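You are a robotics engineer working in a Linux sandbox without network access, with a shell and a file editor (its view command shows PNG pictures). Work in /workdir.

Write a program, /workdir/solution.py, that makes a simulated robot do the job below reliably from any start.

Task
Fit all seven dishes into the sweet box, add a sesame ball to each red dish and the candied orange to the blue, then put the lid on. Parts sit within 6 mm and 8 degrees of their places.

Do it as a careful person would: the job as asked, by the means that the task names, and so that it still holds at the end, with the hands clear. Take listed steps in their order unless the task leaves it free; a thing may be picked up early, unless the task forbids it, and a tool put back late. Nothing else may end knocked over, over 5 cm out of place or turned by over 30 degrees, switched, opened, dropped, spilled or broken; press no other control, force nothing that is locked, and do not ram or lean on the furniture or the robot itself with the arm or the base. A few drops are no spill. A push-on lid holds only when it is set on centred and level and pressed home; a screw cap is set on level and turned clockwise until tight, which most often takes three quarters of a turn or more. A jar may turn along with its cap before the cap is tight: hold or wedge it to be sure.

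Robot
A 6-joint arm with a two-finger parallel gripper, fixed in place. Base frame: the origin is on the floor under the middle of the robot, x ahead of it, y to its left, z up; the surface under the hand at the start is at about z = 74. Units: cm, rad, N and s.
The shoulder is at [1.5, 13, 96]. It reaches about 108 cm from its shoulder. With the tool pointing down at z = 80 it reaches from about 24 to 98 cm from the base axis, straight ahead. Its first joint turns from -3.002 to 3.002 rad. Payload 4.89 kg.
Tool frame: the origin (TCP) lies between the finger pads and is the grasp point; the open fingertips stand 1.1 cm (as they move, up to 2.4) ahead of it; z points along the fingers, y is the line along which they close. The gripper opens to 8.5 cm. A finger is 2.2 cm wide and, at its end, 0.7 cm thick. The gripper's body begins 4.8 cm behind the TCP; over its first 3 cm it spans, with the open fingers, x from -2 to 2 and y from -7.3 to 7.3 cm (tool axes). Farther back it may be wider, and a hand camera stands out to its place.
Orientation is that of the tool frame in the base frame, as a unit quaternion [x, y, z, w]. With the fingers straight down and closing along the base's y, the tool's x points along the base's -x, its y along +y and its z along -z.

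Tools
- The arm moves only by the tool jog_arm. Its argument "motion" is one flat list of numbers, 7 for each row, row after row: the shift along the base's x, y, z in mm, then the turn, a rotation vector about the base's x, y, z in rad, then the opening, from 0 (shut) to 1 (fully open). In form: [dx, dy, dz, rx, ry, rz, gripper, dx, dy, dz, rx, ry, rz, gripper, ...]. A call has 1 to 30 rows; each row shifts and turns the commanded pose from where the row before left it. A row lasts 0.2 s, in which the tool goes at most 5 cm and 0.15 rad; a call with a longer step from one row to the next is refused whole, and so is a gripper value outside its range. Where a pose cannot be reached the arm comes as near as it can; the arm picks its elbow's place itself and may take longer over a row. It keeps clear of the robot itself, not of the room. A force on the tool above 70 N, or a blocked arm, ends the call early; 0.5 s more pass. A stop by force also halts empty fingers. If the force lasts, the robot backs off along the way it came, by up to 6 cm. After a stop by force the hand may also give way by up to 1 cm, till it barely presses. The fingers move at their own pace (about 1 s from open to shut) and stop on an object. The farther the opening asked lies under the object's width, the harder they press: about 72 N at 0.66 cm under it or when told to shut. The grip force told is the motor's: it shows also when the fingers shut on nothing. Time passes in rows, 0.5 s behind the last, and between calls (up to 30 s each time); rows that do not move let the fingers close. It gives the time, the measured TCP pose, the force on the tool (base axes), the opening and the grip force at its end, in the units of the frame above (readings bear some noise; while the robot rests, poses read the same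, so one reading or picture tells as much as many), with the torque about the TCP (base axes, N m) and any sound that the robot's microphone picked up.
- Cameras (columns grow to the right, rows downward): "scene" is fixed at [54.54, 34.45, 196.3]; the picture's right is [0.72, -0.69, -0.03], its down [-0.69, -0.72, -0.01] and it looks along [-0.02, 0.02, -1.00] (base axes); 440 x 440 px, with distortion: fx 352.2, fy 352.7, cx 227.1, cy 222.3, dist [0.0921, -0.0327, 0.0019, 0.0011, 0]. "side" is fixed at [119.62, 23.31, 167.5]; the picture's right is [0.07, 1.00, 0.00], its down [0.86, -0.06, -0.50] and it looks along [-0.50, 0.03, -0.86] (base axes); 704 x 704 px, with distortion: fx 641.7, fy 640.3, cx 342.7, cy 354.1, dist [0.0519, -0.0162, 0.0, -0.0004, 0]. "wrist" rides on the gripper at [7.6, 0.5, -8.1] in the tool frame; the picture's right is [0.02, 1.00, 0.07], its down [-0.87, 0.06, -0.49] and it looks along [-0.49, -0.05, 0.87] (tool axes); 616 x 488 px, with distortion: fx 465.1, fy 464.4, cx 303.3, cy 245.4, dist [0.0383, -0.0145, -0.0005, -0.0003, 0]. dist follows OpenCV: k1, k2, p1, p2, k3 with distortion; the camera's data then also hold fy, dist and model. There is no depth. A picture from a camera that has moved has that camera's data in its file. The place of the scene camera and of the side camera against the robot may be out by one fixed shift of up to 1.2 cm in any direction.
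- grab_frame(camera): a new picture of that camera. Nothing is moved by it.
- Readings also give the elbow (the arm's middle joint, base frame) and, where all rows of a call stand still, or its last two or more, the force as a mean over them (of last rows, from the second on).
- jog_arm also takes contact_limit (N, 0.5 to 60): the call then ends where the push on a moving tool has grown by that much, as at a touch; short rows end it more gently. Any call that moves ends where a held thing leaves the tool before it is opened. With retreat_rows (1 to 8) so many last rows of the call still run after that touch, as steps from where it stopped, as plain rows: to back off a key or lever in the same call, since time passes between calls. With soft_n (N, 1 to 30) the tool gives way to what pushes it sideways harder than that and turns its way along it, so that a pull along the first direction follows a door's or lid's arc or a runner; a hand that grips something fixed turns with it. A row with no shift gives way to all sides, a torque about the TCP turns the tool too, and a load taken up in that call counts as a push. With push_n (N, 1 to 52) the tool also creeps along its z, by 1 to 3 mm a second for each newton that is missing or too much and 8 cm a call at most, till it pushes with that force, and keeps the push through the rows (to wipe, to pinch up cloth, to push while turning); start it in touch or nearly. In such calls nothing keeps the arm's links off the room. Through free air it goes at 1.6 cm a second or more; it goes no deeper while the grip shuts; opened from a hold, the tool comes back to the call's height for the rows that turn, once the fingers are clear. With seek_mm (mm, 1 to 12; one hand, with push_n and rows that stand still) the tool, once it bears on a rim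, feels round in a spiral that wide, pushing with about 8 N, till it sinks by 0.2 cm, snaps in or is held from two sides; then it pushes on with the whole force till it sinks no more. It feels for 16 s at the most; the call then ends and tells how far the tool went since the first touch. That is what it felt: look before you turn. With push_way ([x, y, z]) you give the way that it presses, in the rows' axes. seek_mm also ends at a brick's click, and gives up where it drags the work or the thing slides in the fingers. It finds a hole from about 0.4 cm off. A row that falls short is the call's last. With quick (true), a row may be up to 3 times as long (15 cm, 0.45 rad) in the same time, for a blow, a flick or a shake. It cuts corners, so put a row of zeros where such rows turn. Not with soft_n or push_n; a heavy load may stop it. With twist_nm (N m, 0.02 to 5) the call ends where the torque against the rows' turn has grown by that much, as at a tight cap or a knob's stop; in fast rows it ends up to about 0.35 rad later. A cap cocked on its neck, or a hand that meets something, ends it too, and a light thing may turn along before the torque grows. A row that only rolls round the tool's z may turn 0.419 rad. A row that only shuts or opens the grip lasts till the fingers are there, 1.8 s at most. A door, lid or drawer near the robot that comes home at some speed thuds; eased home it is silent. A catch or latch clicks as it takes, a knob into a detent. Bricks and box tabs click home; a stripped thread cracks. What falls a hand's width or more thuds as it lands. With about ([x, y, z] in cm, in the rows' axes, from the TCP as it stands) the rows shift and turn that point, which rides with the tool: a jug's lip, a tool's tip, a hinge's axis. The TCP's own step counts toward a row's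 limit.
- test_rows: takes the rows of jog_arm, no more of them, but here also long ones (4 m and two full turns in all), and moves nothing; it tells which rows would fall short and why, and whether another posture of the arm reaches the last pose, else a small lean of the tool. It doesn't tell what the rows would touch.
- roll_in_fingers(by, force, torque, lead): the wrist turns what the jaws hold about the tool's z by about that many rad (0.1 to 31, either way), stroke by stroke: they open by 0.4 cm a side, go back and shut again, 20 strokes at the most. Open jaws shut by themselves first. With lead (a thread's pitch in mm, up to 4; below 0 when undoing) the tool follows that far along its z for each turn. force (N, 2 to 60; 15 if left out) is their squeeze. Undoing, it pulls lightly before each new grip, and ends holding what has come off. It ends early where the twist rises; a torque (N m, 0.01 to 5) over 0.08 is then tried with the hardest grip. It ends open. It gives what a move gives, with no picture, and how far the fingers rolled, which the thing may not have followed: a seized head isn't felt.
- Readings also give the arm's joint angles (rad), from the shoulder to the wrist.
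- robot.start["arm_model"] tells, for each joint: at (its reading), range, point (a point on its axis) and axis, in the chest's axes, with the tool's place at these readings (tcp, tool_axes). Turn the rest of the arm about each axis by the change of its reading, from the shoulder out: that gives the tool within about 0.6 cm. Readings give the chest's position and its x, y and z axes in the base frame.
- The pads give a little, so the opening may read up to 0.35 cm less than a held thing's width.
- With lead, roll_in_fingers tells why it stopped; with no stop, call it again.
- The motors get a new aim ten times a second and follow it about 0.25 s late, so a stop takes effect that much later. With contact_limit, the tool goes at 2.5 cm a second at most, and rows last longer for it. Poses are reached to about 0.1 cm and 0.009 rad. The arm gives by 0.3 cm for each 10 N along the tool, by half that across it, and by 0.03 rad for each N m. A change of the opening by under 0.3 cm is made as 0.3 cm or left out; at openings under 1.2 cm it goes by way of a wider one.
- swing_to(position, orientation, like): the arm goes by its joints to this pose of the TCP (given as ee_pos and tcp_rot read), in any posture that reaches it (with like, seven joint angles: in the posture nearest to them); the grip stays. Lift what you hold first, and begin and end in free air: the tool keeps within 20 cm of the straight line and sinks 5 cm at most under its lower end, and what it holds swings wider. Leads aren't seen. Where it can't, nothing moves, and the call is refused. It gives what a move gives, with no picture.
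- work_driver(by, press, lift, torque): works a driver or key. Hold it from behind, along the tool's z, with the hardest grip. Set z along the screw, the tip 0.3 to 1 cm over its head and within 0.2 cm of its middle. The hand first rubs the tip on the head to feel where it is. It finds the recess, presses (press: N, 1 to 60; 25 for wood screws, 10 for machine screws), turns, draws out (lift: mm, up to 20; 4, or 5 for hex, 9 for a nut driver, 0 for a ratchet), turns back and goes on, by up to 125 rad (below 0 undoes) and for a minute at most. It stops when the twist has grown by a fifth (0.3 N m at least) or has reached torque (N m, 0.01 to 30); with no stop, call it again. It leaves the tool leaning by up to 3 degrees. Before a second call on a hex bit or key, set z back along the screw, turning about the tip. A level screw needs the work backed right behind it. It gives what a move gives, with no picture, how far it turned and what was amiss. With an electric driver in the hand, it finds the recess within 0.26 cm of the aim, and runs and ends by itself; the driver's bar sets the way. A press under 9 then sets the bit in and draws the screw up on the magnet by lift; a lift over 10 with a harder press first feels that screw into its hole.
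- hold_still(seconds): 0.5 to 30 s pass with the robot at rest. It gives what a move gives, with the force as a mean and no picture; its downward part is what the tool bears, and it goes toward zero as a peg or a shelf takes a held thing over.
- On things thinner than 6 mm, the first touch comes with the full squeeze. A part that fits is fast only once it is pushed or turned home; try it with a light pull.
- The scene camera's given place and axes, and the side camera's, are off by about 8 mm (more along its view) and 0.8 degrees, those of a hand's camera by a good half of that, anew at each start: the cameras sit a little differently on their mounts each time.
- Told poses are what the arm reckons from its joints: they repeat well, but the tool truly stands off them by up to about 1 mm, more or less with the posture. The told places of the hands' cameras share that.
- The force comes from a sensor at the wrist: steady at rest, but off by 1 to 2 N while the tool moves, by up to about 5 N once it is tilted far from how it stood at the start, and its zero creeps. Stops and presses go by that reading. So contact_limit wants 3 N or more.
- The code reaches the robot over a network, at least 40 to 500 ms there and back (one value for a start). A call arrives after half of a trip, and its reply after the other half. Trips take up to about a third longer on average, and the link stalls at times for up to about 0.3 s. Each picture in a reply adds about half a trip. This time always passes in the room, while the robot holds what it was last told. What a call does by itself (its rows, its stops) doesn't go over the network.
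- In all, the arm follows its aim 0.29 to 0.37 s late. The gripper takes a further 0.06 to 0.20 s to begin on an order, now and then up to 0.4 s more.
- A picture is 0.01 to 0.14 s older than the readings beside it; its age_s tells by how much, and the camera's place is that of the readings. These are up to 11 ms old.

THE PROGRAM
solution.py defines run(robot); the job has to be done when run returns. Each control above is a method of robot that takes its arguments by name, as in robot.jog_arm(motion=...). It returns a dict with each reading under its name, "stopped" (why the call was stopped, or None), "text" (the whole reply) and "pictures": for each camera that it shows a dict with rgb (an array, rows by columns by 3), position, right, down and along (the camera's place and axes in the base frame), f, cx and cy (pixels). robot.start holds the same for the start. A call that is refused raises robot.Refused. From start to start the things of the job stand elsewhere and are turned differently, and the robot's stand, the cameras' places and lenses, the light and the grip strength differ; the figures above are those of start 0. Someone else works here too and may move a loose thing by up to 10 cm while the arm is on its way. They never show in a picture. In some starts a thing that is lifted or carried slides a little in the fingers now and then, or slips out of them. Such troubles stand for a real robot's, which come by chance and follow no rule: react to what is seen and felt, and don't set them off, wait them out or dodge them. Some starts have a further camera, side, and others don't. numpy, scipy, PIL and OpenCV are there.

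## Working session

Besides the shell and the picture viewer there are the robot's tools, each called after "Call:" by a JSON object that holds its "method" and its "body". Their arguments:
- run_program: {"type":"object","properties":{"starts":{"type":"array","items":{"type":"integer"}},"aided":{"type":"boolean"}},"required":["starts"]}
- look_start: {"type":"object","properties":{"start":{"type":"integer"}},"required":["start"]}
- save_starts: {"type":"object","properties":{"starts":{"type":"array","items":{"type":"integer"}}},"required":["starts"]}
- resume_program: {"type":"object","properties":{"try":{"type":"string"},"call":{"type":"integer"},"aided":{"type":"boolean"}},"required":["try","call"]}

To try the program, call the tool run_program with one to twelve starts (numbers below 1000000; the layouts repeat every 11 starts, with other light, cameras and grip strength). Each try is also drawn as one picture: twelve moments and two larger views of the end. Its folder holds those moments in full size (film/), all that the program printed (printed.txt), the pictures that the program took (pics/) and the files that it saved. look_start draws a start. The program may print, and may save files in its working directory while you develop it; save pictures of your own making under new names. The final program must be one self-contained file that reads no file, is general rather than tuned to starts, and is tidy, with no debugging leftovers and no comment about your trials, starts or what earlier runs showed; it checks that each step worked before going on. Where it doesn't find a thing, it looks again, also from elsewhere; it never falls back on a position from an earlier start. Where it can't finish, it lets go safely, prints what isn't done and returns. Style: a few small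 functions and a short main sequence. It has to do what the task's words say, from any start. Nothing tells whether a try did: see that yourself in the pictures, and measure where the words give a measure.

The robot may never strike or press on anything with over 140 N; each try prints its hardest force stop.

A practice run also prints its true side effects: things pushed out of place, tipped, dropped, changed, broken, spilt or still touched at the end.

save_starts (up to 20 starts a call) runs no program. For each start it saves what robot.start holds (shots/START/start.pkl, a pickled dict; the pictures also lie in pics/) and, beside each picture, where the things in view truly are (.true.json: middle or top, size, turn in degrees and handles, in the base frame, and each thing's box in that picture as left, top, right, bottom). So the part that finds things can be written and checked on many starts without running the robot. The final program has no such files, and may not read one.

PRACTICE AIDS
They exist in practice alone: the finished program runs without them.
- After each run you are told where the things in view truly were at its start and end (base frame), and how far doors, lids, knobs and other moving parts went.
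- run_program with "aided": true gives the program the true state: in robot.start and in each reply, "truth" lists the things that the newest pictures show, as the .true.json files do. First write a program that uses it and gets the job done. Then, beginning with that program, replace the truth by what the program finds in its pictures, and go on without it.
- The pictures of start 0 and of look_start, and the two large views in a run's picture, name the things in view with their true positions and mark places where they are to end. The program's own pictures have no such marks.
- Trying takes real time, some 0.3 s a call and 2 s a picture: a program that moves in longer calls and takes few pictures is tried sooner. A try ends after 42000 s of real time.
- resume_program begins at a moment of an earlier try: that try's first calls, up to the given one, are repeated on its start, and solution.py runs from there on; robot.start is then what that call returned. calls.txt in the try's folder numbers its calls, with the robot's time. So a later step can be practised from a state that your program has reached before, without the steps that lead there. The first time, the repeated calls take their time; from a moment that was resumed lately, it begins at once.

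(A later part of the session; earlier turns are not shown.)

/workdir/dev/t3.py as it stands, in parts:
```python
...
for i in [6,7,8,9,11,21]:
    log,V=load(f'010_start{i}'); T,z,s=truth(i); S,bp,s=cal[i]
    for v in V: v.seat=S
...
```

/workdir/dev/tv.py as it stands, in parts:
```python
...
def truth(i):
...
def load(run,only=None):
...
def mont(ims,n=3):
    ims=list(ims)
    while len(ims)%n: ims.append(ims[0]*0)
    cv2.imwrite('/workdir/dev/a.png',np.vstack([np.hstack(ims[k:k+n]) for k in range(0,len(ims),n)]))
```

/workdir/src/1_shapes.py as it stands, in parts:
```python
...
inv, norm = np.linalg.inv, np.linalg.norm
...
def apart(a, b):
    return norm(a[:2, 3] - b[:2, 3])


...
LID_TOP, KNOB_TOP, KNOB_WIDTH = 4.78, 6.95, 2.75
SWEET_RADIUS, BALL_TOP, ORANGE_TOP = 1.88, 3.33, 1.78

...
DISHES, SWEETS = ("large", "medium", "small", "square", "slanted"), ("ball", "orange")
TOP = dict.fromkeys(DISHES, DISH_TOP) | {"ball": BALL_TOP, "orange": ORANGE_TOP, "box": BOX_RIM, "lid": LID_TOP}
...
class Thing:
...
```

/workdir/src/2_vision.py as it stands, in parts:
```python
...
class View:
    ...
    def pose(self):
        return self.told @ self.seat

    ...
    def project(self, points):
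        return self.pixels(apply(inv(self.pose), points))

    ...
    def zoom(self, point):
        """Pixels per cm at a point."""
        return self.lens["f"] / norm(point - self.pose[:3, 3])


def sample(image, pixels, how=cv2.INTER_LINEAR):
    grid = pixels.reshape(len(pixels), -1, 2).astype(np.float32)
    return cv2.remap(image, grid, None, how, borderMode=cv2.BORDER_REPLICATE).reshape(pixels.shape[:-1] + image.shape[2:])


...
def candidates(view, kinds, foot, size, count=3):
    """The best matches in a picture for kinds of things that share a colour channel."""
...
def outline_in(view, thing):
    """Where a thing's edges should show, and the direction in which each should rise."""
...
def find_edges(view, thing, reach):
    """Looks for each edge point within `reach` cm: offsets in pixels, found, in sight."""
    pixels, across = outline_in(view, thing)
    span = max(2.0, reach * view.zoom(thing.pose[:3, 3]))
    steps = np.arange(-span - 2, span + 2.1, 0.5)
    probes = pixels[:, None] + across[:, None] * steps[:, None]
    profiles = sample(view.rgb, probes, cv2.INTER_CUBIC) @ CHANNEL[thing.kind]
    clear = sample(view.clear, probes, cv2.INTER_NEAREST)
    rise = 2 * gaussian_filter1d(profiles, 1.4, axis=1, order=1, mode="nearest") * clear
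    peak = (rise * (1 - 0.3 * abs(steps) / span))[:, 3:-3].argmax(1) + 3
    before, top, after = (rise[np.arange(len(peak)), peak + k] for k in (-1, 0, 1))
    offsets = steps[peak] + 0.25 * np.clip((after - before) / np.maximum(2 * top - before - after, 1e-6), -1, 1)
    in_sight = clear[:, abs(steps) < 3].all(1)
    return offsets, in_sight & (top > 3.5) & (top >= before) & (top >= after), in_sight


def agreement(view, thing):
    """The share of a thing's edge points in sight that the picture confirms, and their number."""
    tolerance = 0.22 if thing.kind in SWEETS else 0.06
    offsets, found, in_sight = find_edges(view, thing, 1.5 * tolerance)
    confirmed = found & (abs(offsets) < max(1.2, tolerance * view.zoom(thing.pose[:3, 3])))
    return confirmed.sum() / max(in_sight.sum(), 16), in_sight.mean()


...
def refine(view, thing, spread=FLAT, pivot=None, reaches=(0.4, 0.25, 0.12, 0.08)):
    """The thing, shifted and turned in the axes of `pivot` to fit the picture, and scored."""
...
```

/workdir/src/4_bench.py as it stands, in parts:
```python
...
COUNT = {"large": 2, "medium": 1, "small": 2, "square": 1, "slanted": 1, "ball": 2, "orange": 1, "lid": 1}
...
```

View /workdir/dev/a.png

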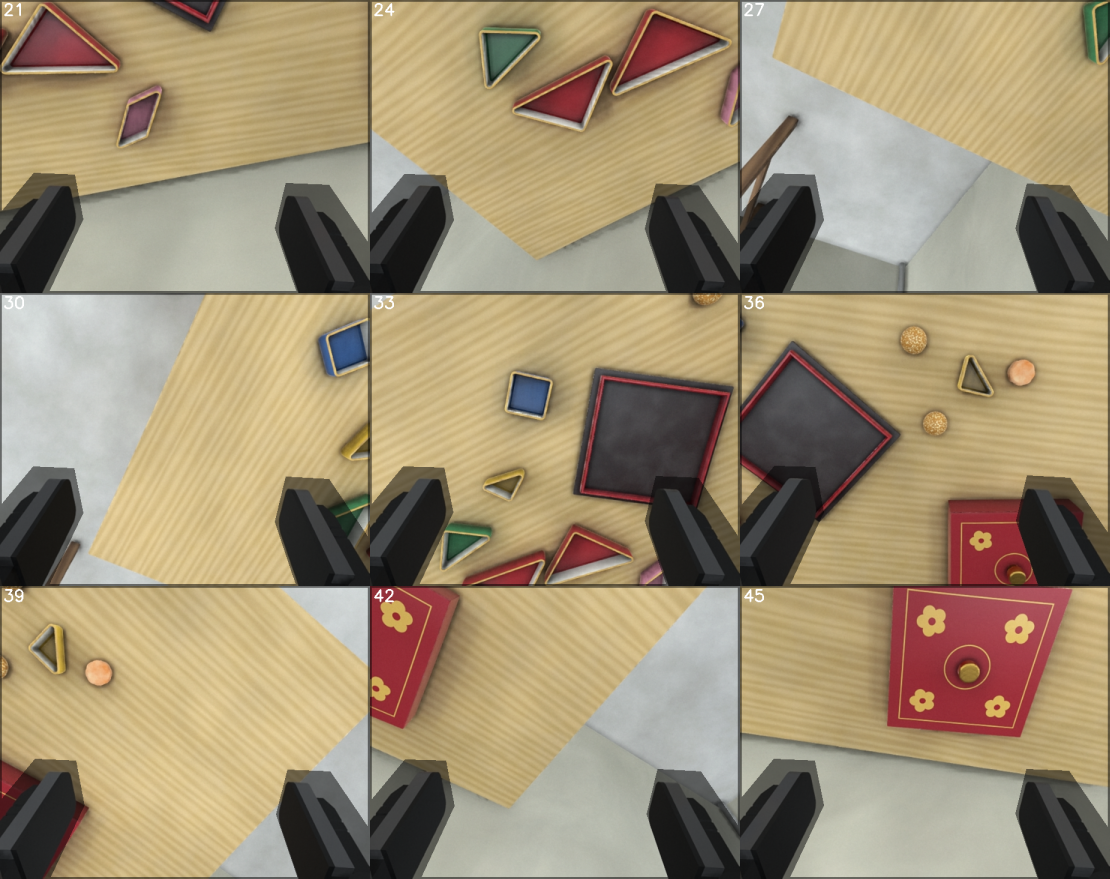

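```bash
cd /workdir/dev; cat > t4.py <<'E'
from tv import *
cal=pickle.load(open('cal.pkl','rb'))
rows=[]
for i in [6,7,8,9,11,21]:
    log,V=load(f'010_start{i}'); T,z,s=truth(i); S,bp,bs=cal[i]
    t0=time.time()
    for n,v in enumerate(V):
        if n<6 or 15<=n<20: continue
        v.seat=S
        for kinds,c in ((DISHES,3),(SWEETS,4),(("lid",),1)):
            for t in candidates(v,kinds,bp[2,3],bs,c):
                f=refine(v,t); a,vis=agreement(v,f)
                d=min((apart(f.pose,x.pose) for x in T if x.kind==t.kind),default=99)
                near=min(T,key=lambda x:apart(f.pose,x.pose))
                rows.append((i,n,t.kind,t.score,a,vis,d,near.kind,apart(near.pose,f.pose),f.pose))
    print(i,len(V),'%.1fs'%(time.time()-t0))
pickle.dump(rows,open('rows.pkl','wb'))
for k in COUNT:
    g=[r for r in rows if r[2]==k and r[6]<.6 and r[5]>.7]; b=[r for r in rows if r[2]==k and r[6]>=.6 and r[5]>.7]
    print(k,len(g),'good match',np.sort([r[3] for r in g])[[0,1,len(g)//2]],'agree',np.sort([r[4] for r in g])[[0,1,len(g)//2]],'| bad',[(round(r[3],2),round(r[4],2),r[7] if r[8]<9 else '-') for r in sorted(b,key=lambda r:-r[4])[:4]].__repr__().replace('np.float64',''))
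E
python3 t4.py
```

```text
6 26 5.6s
7 26 6.0s
8 26 5.6s
9 26 5.6s
11 26 5.6s
21 26 18.5s
large 16 good match [0.544 0.601 0.73 ] agree [0.478 0.562 0.686] | bad [((0.41), (0.6), 'lid'), ((0.43), (0.54), 'lid'), ((0.43), (0.54), 'lid'), ((0.45), (0.53), '-')]
medium 13 good match [0.639 0.657 0.723] agree [0.588 0.642 0.724] | bad [((0.55), (0.7), 'large'), ((0.52), (0.66), 'large'), ((0.57), (0.64), 'large'), ((0.57), (0.64), 'large')]
small 34 good match [0.684 0.703 0.776] agree [0.49  0.531 0.735] | bad [((0.65), (0.89), 'medium'), ((0.61), (0.72), 'medium'), ((0.6), (0.71), 'large'), ((0.59), (0.71), 'slanted')]
square 10 good match [0.605 0.622 0.75 ] agree [0.453 0.633 0.734] | bad [((0.43), (0.61), 'lid'), ((0.41), (0.59), 'lid'), ((0.44), (0.59), 'large'), ((0.38), (0.5), '-')]
slanted 9 good match [0.69  0.705 0.737] agree [0.605 0.612 0.697] | bad [((0.41), (0.47), 'large'), ((0.4), (0.46), 'medium'), ((0.4), (0.46), 'medium'), ((0.37), (0.45), 'medium')]
ball 37 good match [0.656 0.708 0.79 ] agree [0.542 0.604 0.812] | bad [((0.87), (0.92), 'orange'), ((0.87), (0.92), 'orange'), ((0.87), (0.92), 'orange'), ((0.86), (0.92), 'orange')]
orange 19 good match [0.825 0.831 0.866] agree [0.562 0.562 0.708] | bad [((0.85), (0.9), 'ball'), ((0.8), (0.9), 'ball'), ((0.76), (0.83), 'ball'), ((0.76), (0.81), 'ball')]
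lid 12 good match [0.732 0.743 0.78 ] agree [0.616 0.655 0.783] | bad [((0.27), (0.13), 'medium')]
```

```bash
cd /workdir/dev; cat > t5.py <<'E'
from tv import *
cal=pickle.load(open('cal.pkl','rb')); rows=pickle.load(open('rows.pkl','rb'))
ims=[]
def crop(v,t,R=7,N=260):
    c=v.project(t.pose[:3,3]+(0,0,TOP[t.kind]*.7)); r=R*v.zoom(t.pose[:3,3]); k=N/2/r
    M=np.array([[k,0,N/2-k*c[0]],[0,k,N/2-k*c[1]]]); im=cv2.warpAffine(v.rgb[:,:,::-1].astype(np.uint8),M,(N,N),flags=cv2.INTER_CUBIC)
    px,ac=outline_in(v,t); o,f,s=find_edges(v,t,.3 if t.kind in SWEETS else .1)
    for p,ff,oo,a in zip(px,f,o,ac):
        q=p*k+M[:,2]; cv2.circle(im,tuple(np.rint(q*4).astype(int).tolist()),3,(0,255,0) if ff and abs(oo)<1.2 else (255,0,0) if ff else (255,0,255),-1,cv2.LINE_AA,2)
    return im
if __name__=='__main__':
  for i in [6,7,8,9,11,21]:
    log,V=load(f'010_start{i}'); S,bp,bs=cal[i]
    for k,R in (('large',10),('small',5),('square',5),('ball',3),('orange',3)):
        r=max((r for r in rows if r[0]==i and r[2]==k and r[6]<.6 and r[5]>.9),key=lambda r:V[r[1]].zoom(r[9][:3,3])); v=V[r[1]]; v.seat=S
        ims.append(crop(v,Thing(k,r[9],bs),R,230))
  mont(ims,5)
E
python3 t5.py
```

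```text
Traceback (most recent call last):
  File "/workdir/dev/t5.py", line 15, in <module>
    r=max((r for r in rows if r[0]==i and r[2]==k and r[6]<.6 and r[5]>.9),key=lambda r:V[r[1]].zoom(r[9][:3,3])); v=V[r[1]]; v.seat=S
ValueError: max() iterable argument is empty
```

View /workdir/dev/a.png

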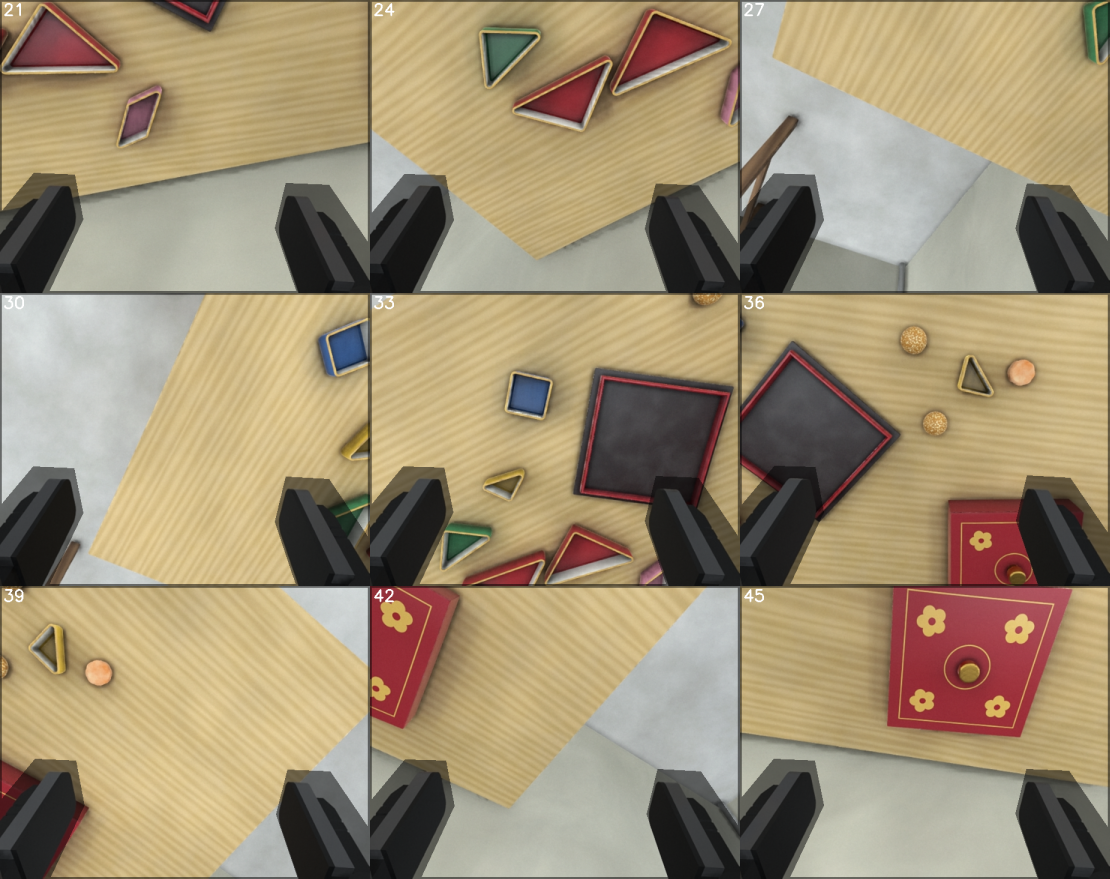

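```bash
cd /workdir/dev; sed -i 's/r\[6\]<.6 and r\[5\]>.9),key=lambda r:V\[r\[1\]\].zoom(r\[9\]\[:3,3\]))/r[6]<.6),key=lambda r:r[5]*V[r[1]].zoom(r[9][:3,3]))/' t5.py; python3 t5.py && echo ok
```

```text
ok
```

View /workdir/dev/a.png

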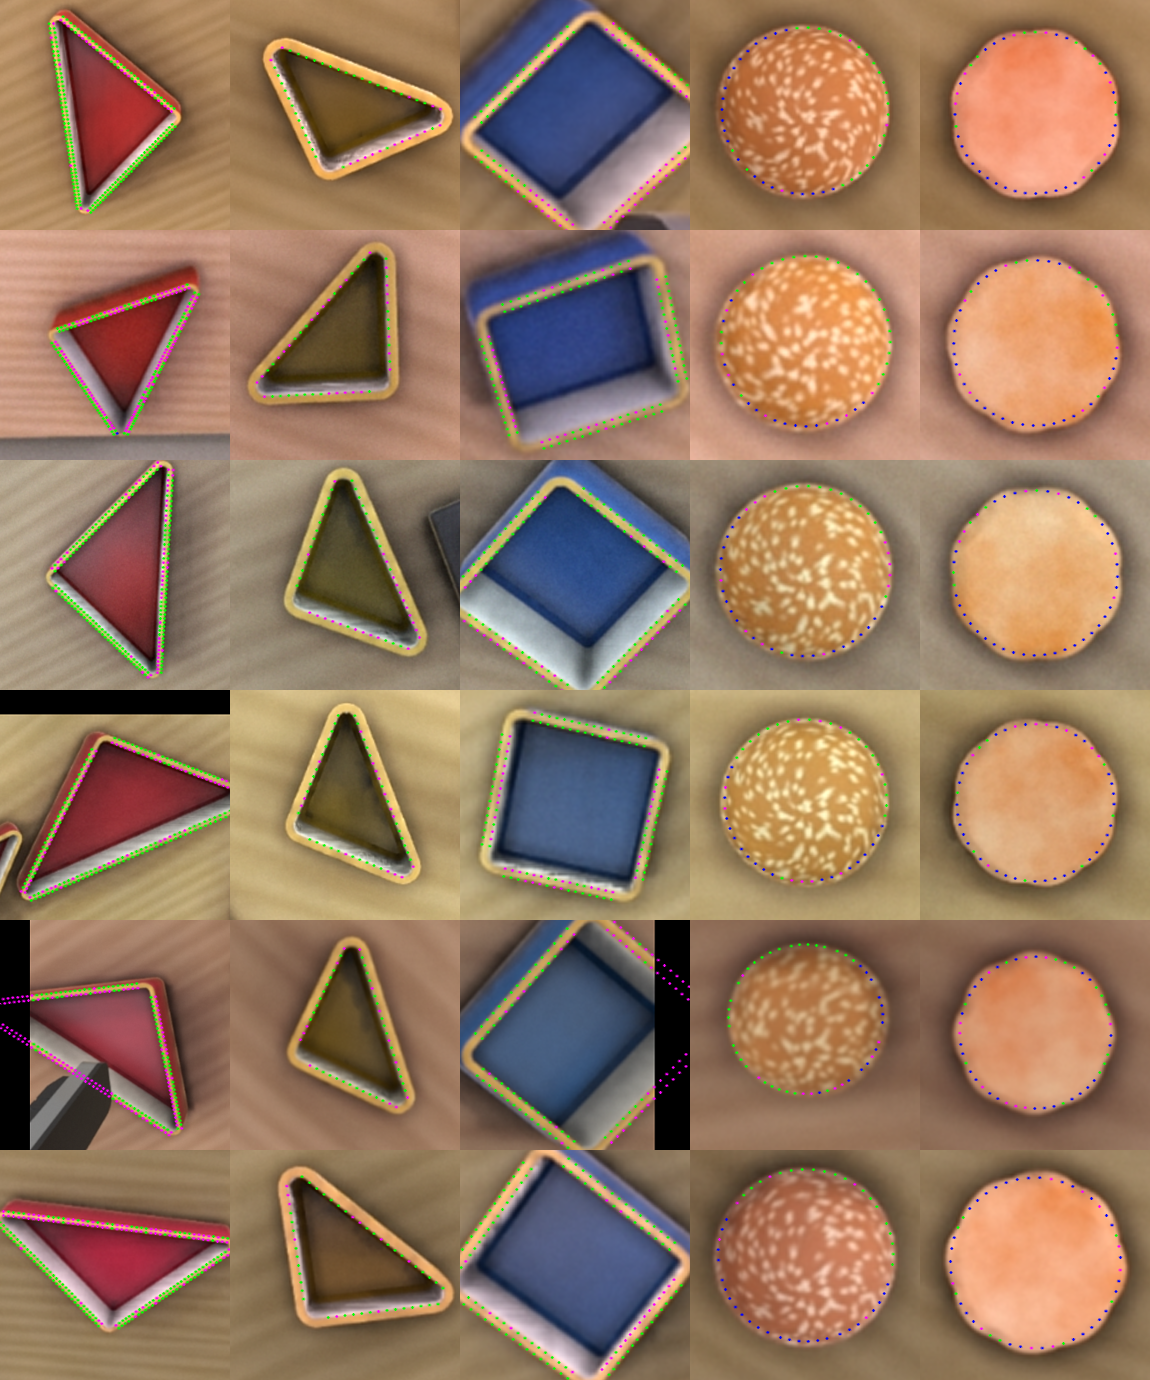

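```bash
cd /workdir/src; python3 - <<'E'
s=open('2_vision.py').read()
a=s.index("    peak = (rise * (1 - 0.3"); b=s.index("def agreement")
s=s[:a]+'''    crests = rise * (rise >= np.roll(rise, 1, 1)) * (rise >= np.roll(rise, -1, 1))
    peak = (crests * (1 - 0.3 * abs(steps) / span))[:, 3:-3].argmax(1) + 3
    before, top, after = (rise[np.arange(len(peak)), peak + k] for k in (-1, 0, 1))
    offsets = steps[peak] + 0.25 * np.clip((after - before) / np.maximum(2 * top - before - after, 1e-6), -1, 1)
    in_sight = clear[:, abs(steps) < 3].all(1)
    return offsets, in_sight & (top > 2.5) & (top >= np.maximum(before, after)) & (before * after != 0), in_sight


'''+s[b:]
open('2_vision.py','w').write(s)
s=open('1_shapes.py').read()
s=s.replace("= 1.88, 3.33, 1.78","= 1.94, 3.33, 1.78")
open('1_shapes.py','w').write(s)
E
cd ../dev; python3 t2.py; python3 t4.py
```

```text
6 truth z 73.40 s 1.065
  box  [-0.326 -0.092  0.008  0.012 -0.102  0.094] z 73.38 s 1.065 [1. 1. 1. 1. 1. 1.] [60.378 45.377] 0.1s
  dish [-0.354  0.042  0.045  0.057 -0.09   0.104] z 73.38 s 1.061 [1. 1. 1. 1. 1.] square
  both [-0.312 -0.005 -0.097  0.032 -0.108  0.111] z 73.37 s 1.068
7 truth z 74.00 s 1.079
  box  [ 0.054  0.319  0.068  0.002 -0.015 -0.09 ] z 73.98 s 1.080 [1.    0.987 0.996 1.    1.    0.941] [77.566 14.873] 0.1s
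  dish [ 0.173  0.186  0.06  -0.044 -0.049 -0.082] z 73.92 s 1.081 [1. 1. 1. 1. 1.] slanted
  both [ 0.135  0.326  0.015  0.003 -0.034 -0.098] z 73.96 s 1.082
8 truth z 74.50 s 1.088
  box  [-0.076 -0.046  0.339 -0.021  0.01   0.014] z 74.55 s 1.085 [0.996 0.865 0.996 0.984 0.996 0.984] [66.543 33.528] 0.1s
  dish [-0.164 -0.156  0.345 -0.043  0.041  0.019] z 74.42 s 1.087 [1. 1. 1. 1. 1.] medium
  both [-0.109 -0.135  0.336 -0.039  0.014  0.056] z 74.46 s 1.087
9 truth z 73.00 s 1.032
  box  [ 0.022 -0.043 -0.156  0.007  0.045 -0.076] z 73.00 s 1.039 [1.    1.    0.996 1.    0.996 1.   ] [54.5   37.281] 0.1s
  dish [ 0.156  0.02  -0.198  0.034  0.004 -0.084] z 72.94 s 1.041 [1. 1. 1. 1. 1.] square
  both [ 0.093 -0.022 -0.243  0.011  0.029 -0.086] z 72.97 s 1.042
11 truth z 74.00 s 1.003
  box  [-0.185 -0.047 -0.05   0.028 -0.005 -0.059] z 74.05 s 1.002 [1.    0.996 1.    1.    0.996 0.98 ] [67.497 44.594] 0.1s
  dish [-0.195  0.026 -0.149  0.047 -0.    -0.06 ] z 73.93 s 1.007 [1. 1. 1. 1. 1.] medium
  both [-0.179  0.064 -0.129  0.058 -0.006 -0.06 ] z 73.99 s 1.006
21 truth z 74.40 s 1.122
  box  [ 0.101  0.135 -0.428 -0.045 -0.053 -0.088] z 74.48 s 1.124 [1.    0.992 1.    1.    1.    0.976] [55.869 51.114] 0.1s
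  dish [ 0.121  0.159 -0.408 -0.021 -0.052 -0.102] z 74.36 s 1.127 [1. 1. 1. 1. 1.] medium
  both [ 0.139  0.142 -0.44  -0.04  -0.059 -0.115] z 74.43 s 1.126
6 26 5.7s
7 26 6.3s
8 26 5.7s
9 26 5.8s
11 26 5.8s
21 26 17.0s
large 16 good match [0.544 0.603 0.727] agree [0.935 0.991 1.   ] | bad [((0.41), (0.65), 'lid'), ((0.43), (0.62), 'lid'), ((0.43), (0.61), 'lid'), ((0.4), (0.6), 'lid')]
medium 13 good match [0.631 0.664 0.722] agree [1. 1. 1.] | bad [((0.5), (0.76), 'large'), ((0.58), (0.72), 'large'), ((0.47), (0.72), 'large'), ((0.58), (0.71), 'large')]
small 34 good match [0.689 0.703 0.773] agree [1. 1. 1.] | bad [((0.66), (0.95), 'medium'), ((0.6), (0.77), 'medium'), ((0.6), (0.76), 'slanted'), ((0.61), (0.74), 'large')]
square 10 good match [0.605 0.62  0.75 ] agree [0.891 1.    1.   ] | bad [((0.44), (0.7), 'large'), ((0.43), (0.68), 'lid'), ((0.39), (0.65), 'lid'), ((0.41), (0.63), 'lid')]
slanted 9 good match [0.684 0.702 0.739] agree [0.993 1.    1.   ] | bad [((0.4), (0.69), 'medium'), ((0.39), (0.62), 'medium'), ((0.36), (0.58), 'large'), ((0.38), (0.53), 'medium')]
ball 38 good match [0.665 0.671 0.791] agree [0.896 0.917 1.   ] | bad [((0.87), (1.0), 'orange'), ((0.85), (1.0), 'orange'), ((0.85), (1.0), 'orange'), ((0.88), (1.0), 'orange')]
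orange 19 good match [0.825 0.834 0.854] agree [0.896 0.958 1.   ] | bad [((0.84), (1.0), 'ball'), ((0.83), (1.0), 'ball'), ((0.75), (1.0), 'ball'), ((0.83), (1.0), 'ball')]
lid 12 good match [0.733 0.738 0.764] agree [0.86  0.924 1.   ] | bad [((0.27), (0.2), 'medium'), ((0.23), (0.09), 'small')]
```

```bash
cd /workdir/dev; cat > t6.py <<'E'
from tv import *
cal=pickle.load(open('cal.pkl','rb')); rows=pickle.load(open('rows.pkl','rb'))
def speckle(view,t):
    grid=np.stack(np.meshgrid(*[np.linspace(-1.1,1.1,33)]*2),-1)
    c=t.pose[:3,3]+(0,0,TOP[t.kind]/2*t.size)
    patch=sample(view.rgb,view.project(c)+grid*view.zoom(c),cv2.INTER_CUBIC)[...,1:].sum(2)
    return np.std(cv2.GaussianBlur(patch,None,1)-cv2.GaussianBlur(patch,None,3))/patch.mean()
for i in cal:
    log,V=load(f'010_start{i}'); S,bp,bs=cal[i]; out={}
    for r in rows:
        if r[0]==i and r[2] in SWEETS and r[4]>.7 and r[5]>.8:
            v=V[r[1]]; v.seat=S; t=Thing(r[2],r[9],bs)
            key=r[7] if r[8]<2 and r[7] in SWEETS else 'x'
            out.setdefault(key,[]).append('%.0f'%(1000*speckle(v,t)) if key!='x' else '%s/%.2f/%.2f'%(r[7] if r[8]<12 else '-',r[3],r[4]))
    print(i,{k:' '.join(v) for k,v in out.items()})
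E
python3 t6.py
```

```text
6 {'ball': '95 96 97 98 81 81 109 111 109 109 114 113', 'orange': '15 14 14 14 15 14 17 16', 'x': 'lid/0.69/0.71 lid/0.69/0.73 lid/0.69/0.73 lid/0.66/0.77 lid/0.66/0.75 lid/0.68/0.73 lid/0.68/0.71 lid/0.63/0.73'}
7 {'ball': '70 69 67 66 76 75 89 87 113 114 111 112', 'orange': '14 14 15 15 17 16', 'x': 'lid/0.67/0.73 lid/0.67/0.75 lid/0.67/0.71 lid/0.67/0.71 lid/0.63/0.73'}
8 {'ball': '88 88 82 82 68 69 74 73 112 114 114 118 109 109', 'orange': '13 13 16 15 17 16', 'x': 'lid/0.69/0.79 lid/0.69/0.75 lid/0.69/0.75 lid/0.70/0.71 lid/0.70/0.71 lid/0.69/0.73'}
9 {'orange': '13 13 14 14 14 14 16 16', 'ball': '83 83 91 92 106 108 107 110 104 103 108 109', 'x': 'lid/0.68/0.73 lid/0.68/0.75 lid/0.69/0.79 lid/0.69/0.73 lid/0.68/0.71 lid/0.65/0.75'}
11 {'ball': '50 49 53 51 56 55 90 91 86 88', 'orange': '12 12 14 13 15 15', 'x': 'lid/0.71/0.71 lid/0.69/0.75 lid/0.69/0.75 lid/0.69/0.75 lid/0.69/0.71 lid/0.69/0.75 lid/0.71/0.71 lid/0.71/0.77 lid/0.68/0.71 lid/0.68/0.71 lid/0.68/0.75 lid/0.68/0.77 lid/0.65/0.75 lid/0.65/0.75'}
21 {'orange': '14 14 14 13', 'ball': '64 64 87 84 80 79 99 99 107 106 94 103 105 86 88'}
```

```bash
cd /workdir; grep -l '"sweet box"' shots/*/pics/*.true.json | wc -l; cat shots/*/pics/*.true.json | grep -o '"name": "[a-z ]*"' | sort | uniq -c; cd dev; python3 - <<'E'
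from tv import *
for i in range(11):
    T,z,s=truth(i); print(i,'s %.3f'%s,' '.join('%s:%.0f'%(t.kind[:3],norm(t.pose[:2,3]-(6,0))) for t in T))
st=pickle.load(open('../shots/0/start.pkl','rb')); print(st['arm_model']['range'])
log=pickle.load(open('../runs/010_start6/log.pkl','rb')); print(log[1][2]['text']); print(log[1][2].keys())
E
```

```text
63
    120 "name": "box lid"
    120 "name": "candied orange"
    240 "name": "large dish"
    120 "name": "medium dish"
    240 "name": "sesame ball"
    120 "name": "slanted dish"
    240 "name": "small dish"
    120 "name": "square dish"
     63 "name": "sweet box"
0 s 1.003 lar:77 lar:95 med:52 sma:71 sma:75 squ:53 sla:73 bal:51 bal:94 ora:63 lid:83 box:76
1 s 0.999 lar:82 lar:88 med:35 sma:57 sma:37 squ:63 sla:51 bal:73 bal:53 ora:66 lid:81 box:56
2 s 1.074 lar:90 lar:85 med:69 sma:78 sma:53 squ:49 sla:58 bal:61 bal:66 ora:63 lid:95 box:72
3 s 1.013 lar:82 lar:100 med:102 sma:64 sma:69 squ:76 sla:88 bal:56 bal:53 ora:77 lid:87 box:75
4 s 1.117 lar:73 lar:88 med:85 sma:39 sma:87 squ:56 sla:72 bal:54 bal:48 ora:87 lid:83 box:62
5 s 1.008 lar:84 lar:91 med:59 sma:79 sma:44 squ:70 sla:68 bal:40 bal:51 ora:50 lid:79 box:61
6 s 1.065 lar:93 lar:96 med:89 sma:58 sma:68 squ:70 sla:80 bal:47 bal:78 ora:55 lid:90 box:71
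7 s 1.079 lar:103 lar:105 med:85 sma:78 sma:62 squ:92 sla:62 bal:56 bal:81 ora:52 lid:86 box:73
8 s 1.088 lar:97 lar:87 med:63 sma:63 sma:47 squ:59 sla:77 bal:51 bal:66 ora:54 lid:90
9 s 1.032 lar:80 lar:87 med:79 sma:49 sma:67 squ:50 sla:90 bal:42 bal:55 ora:50 lid:82 box:61
10 s 1.122 lar:97 lar:99 med:51 sma:65 sma:69 squ:87 sla:84 bal:73 bal:91 ora:58 lid:88
[[-2.96706, 2.96706], [-1.65806, 1.95477], [0.0, 0.0], [0.03491, 2.86234], [-1.15192, 4.76475], [-2.96706, 2.96706], [-3.05433, 3.05433]]
time: 6.6
ee_pos: [61.25, 44.67, 106.07]
tcp_rot: [-0.34, 0.937, -0.016, -0.084]
ft_force: [-0.2, 0.5, -0.8]
ft_torque: [-0.09, -0.02, 0.02]
gripper_width: 8.52
gripper_force: 0.0
joint angles: [0.492, 0.625, 0.0, 0.916, 1.37, 1.578, -0.202]
elbow: [27.61, 12.39, 130.5]
joints allow a turn about the tool's z of: [3.142, -2.793]
chest position: [0.01, 0.01, 95.98]
chest axes: [[1.0, 0.0001, 0.0], [-0.0001, 1.0, 0.0], [0.0, 0.0, 1.0]]
dict_keys(['stopped', 'text', 'time', 'ee_pos', 'tcp_rot', 'ft_force', 'ft_torque', 'gripper_width', 'gripper_force', 'joint angles', 'elbow', "joints allow a turn about the tool's z of", 'chest position', 'chest axes', 'truth'])
```

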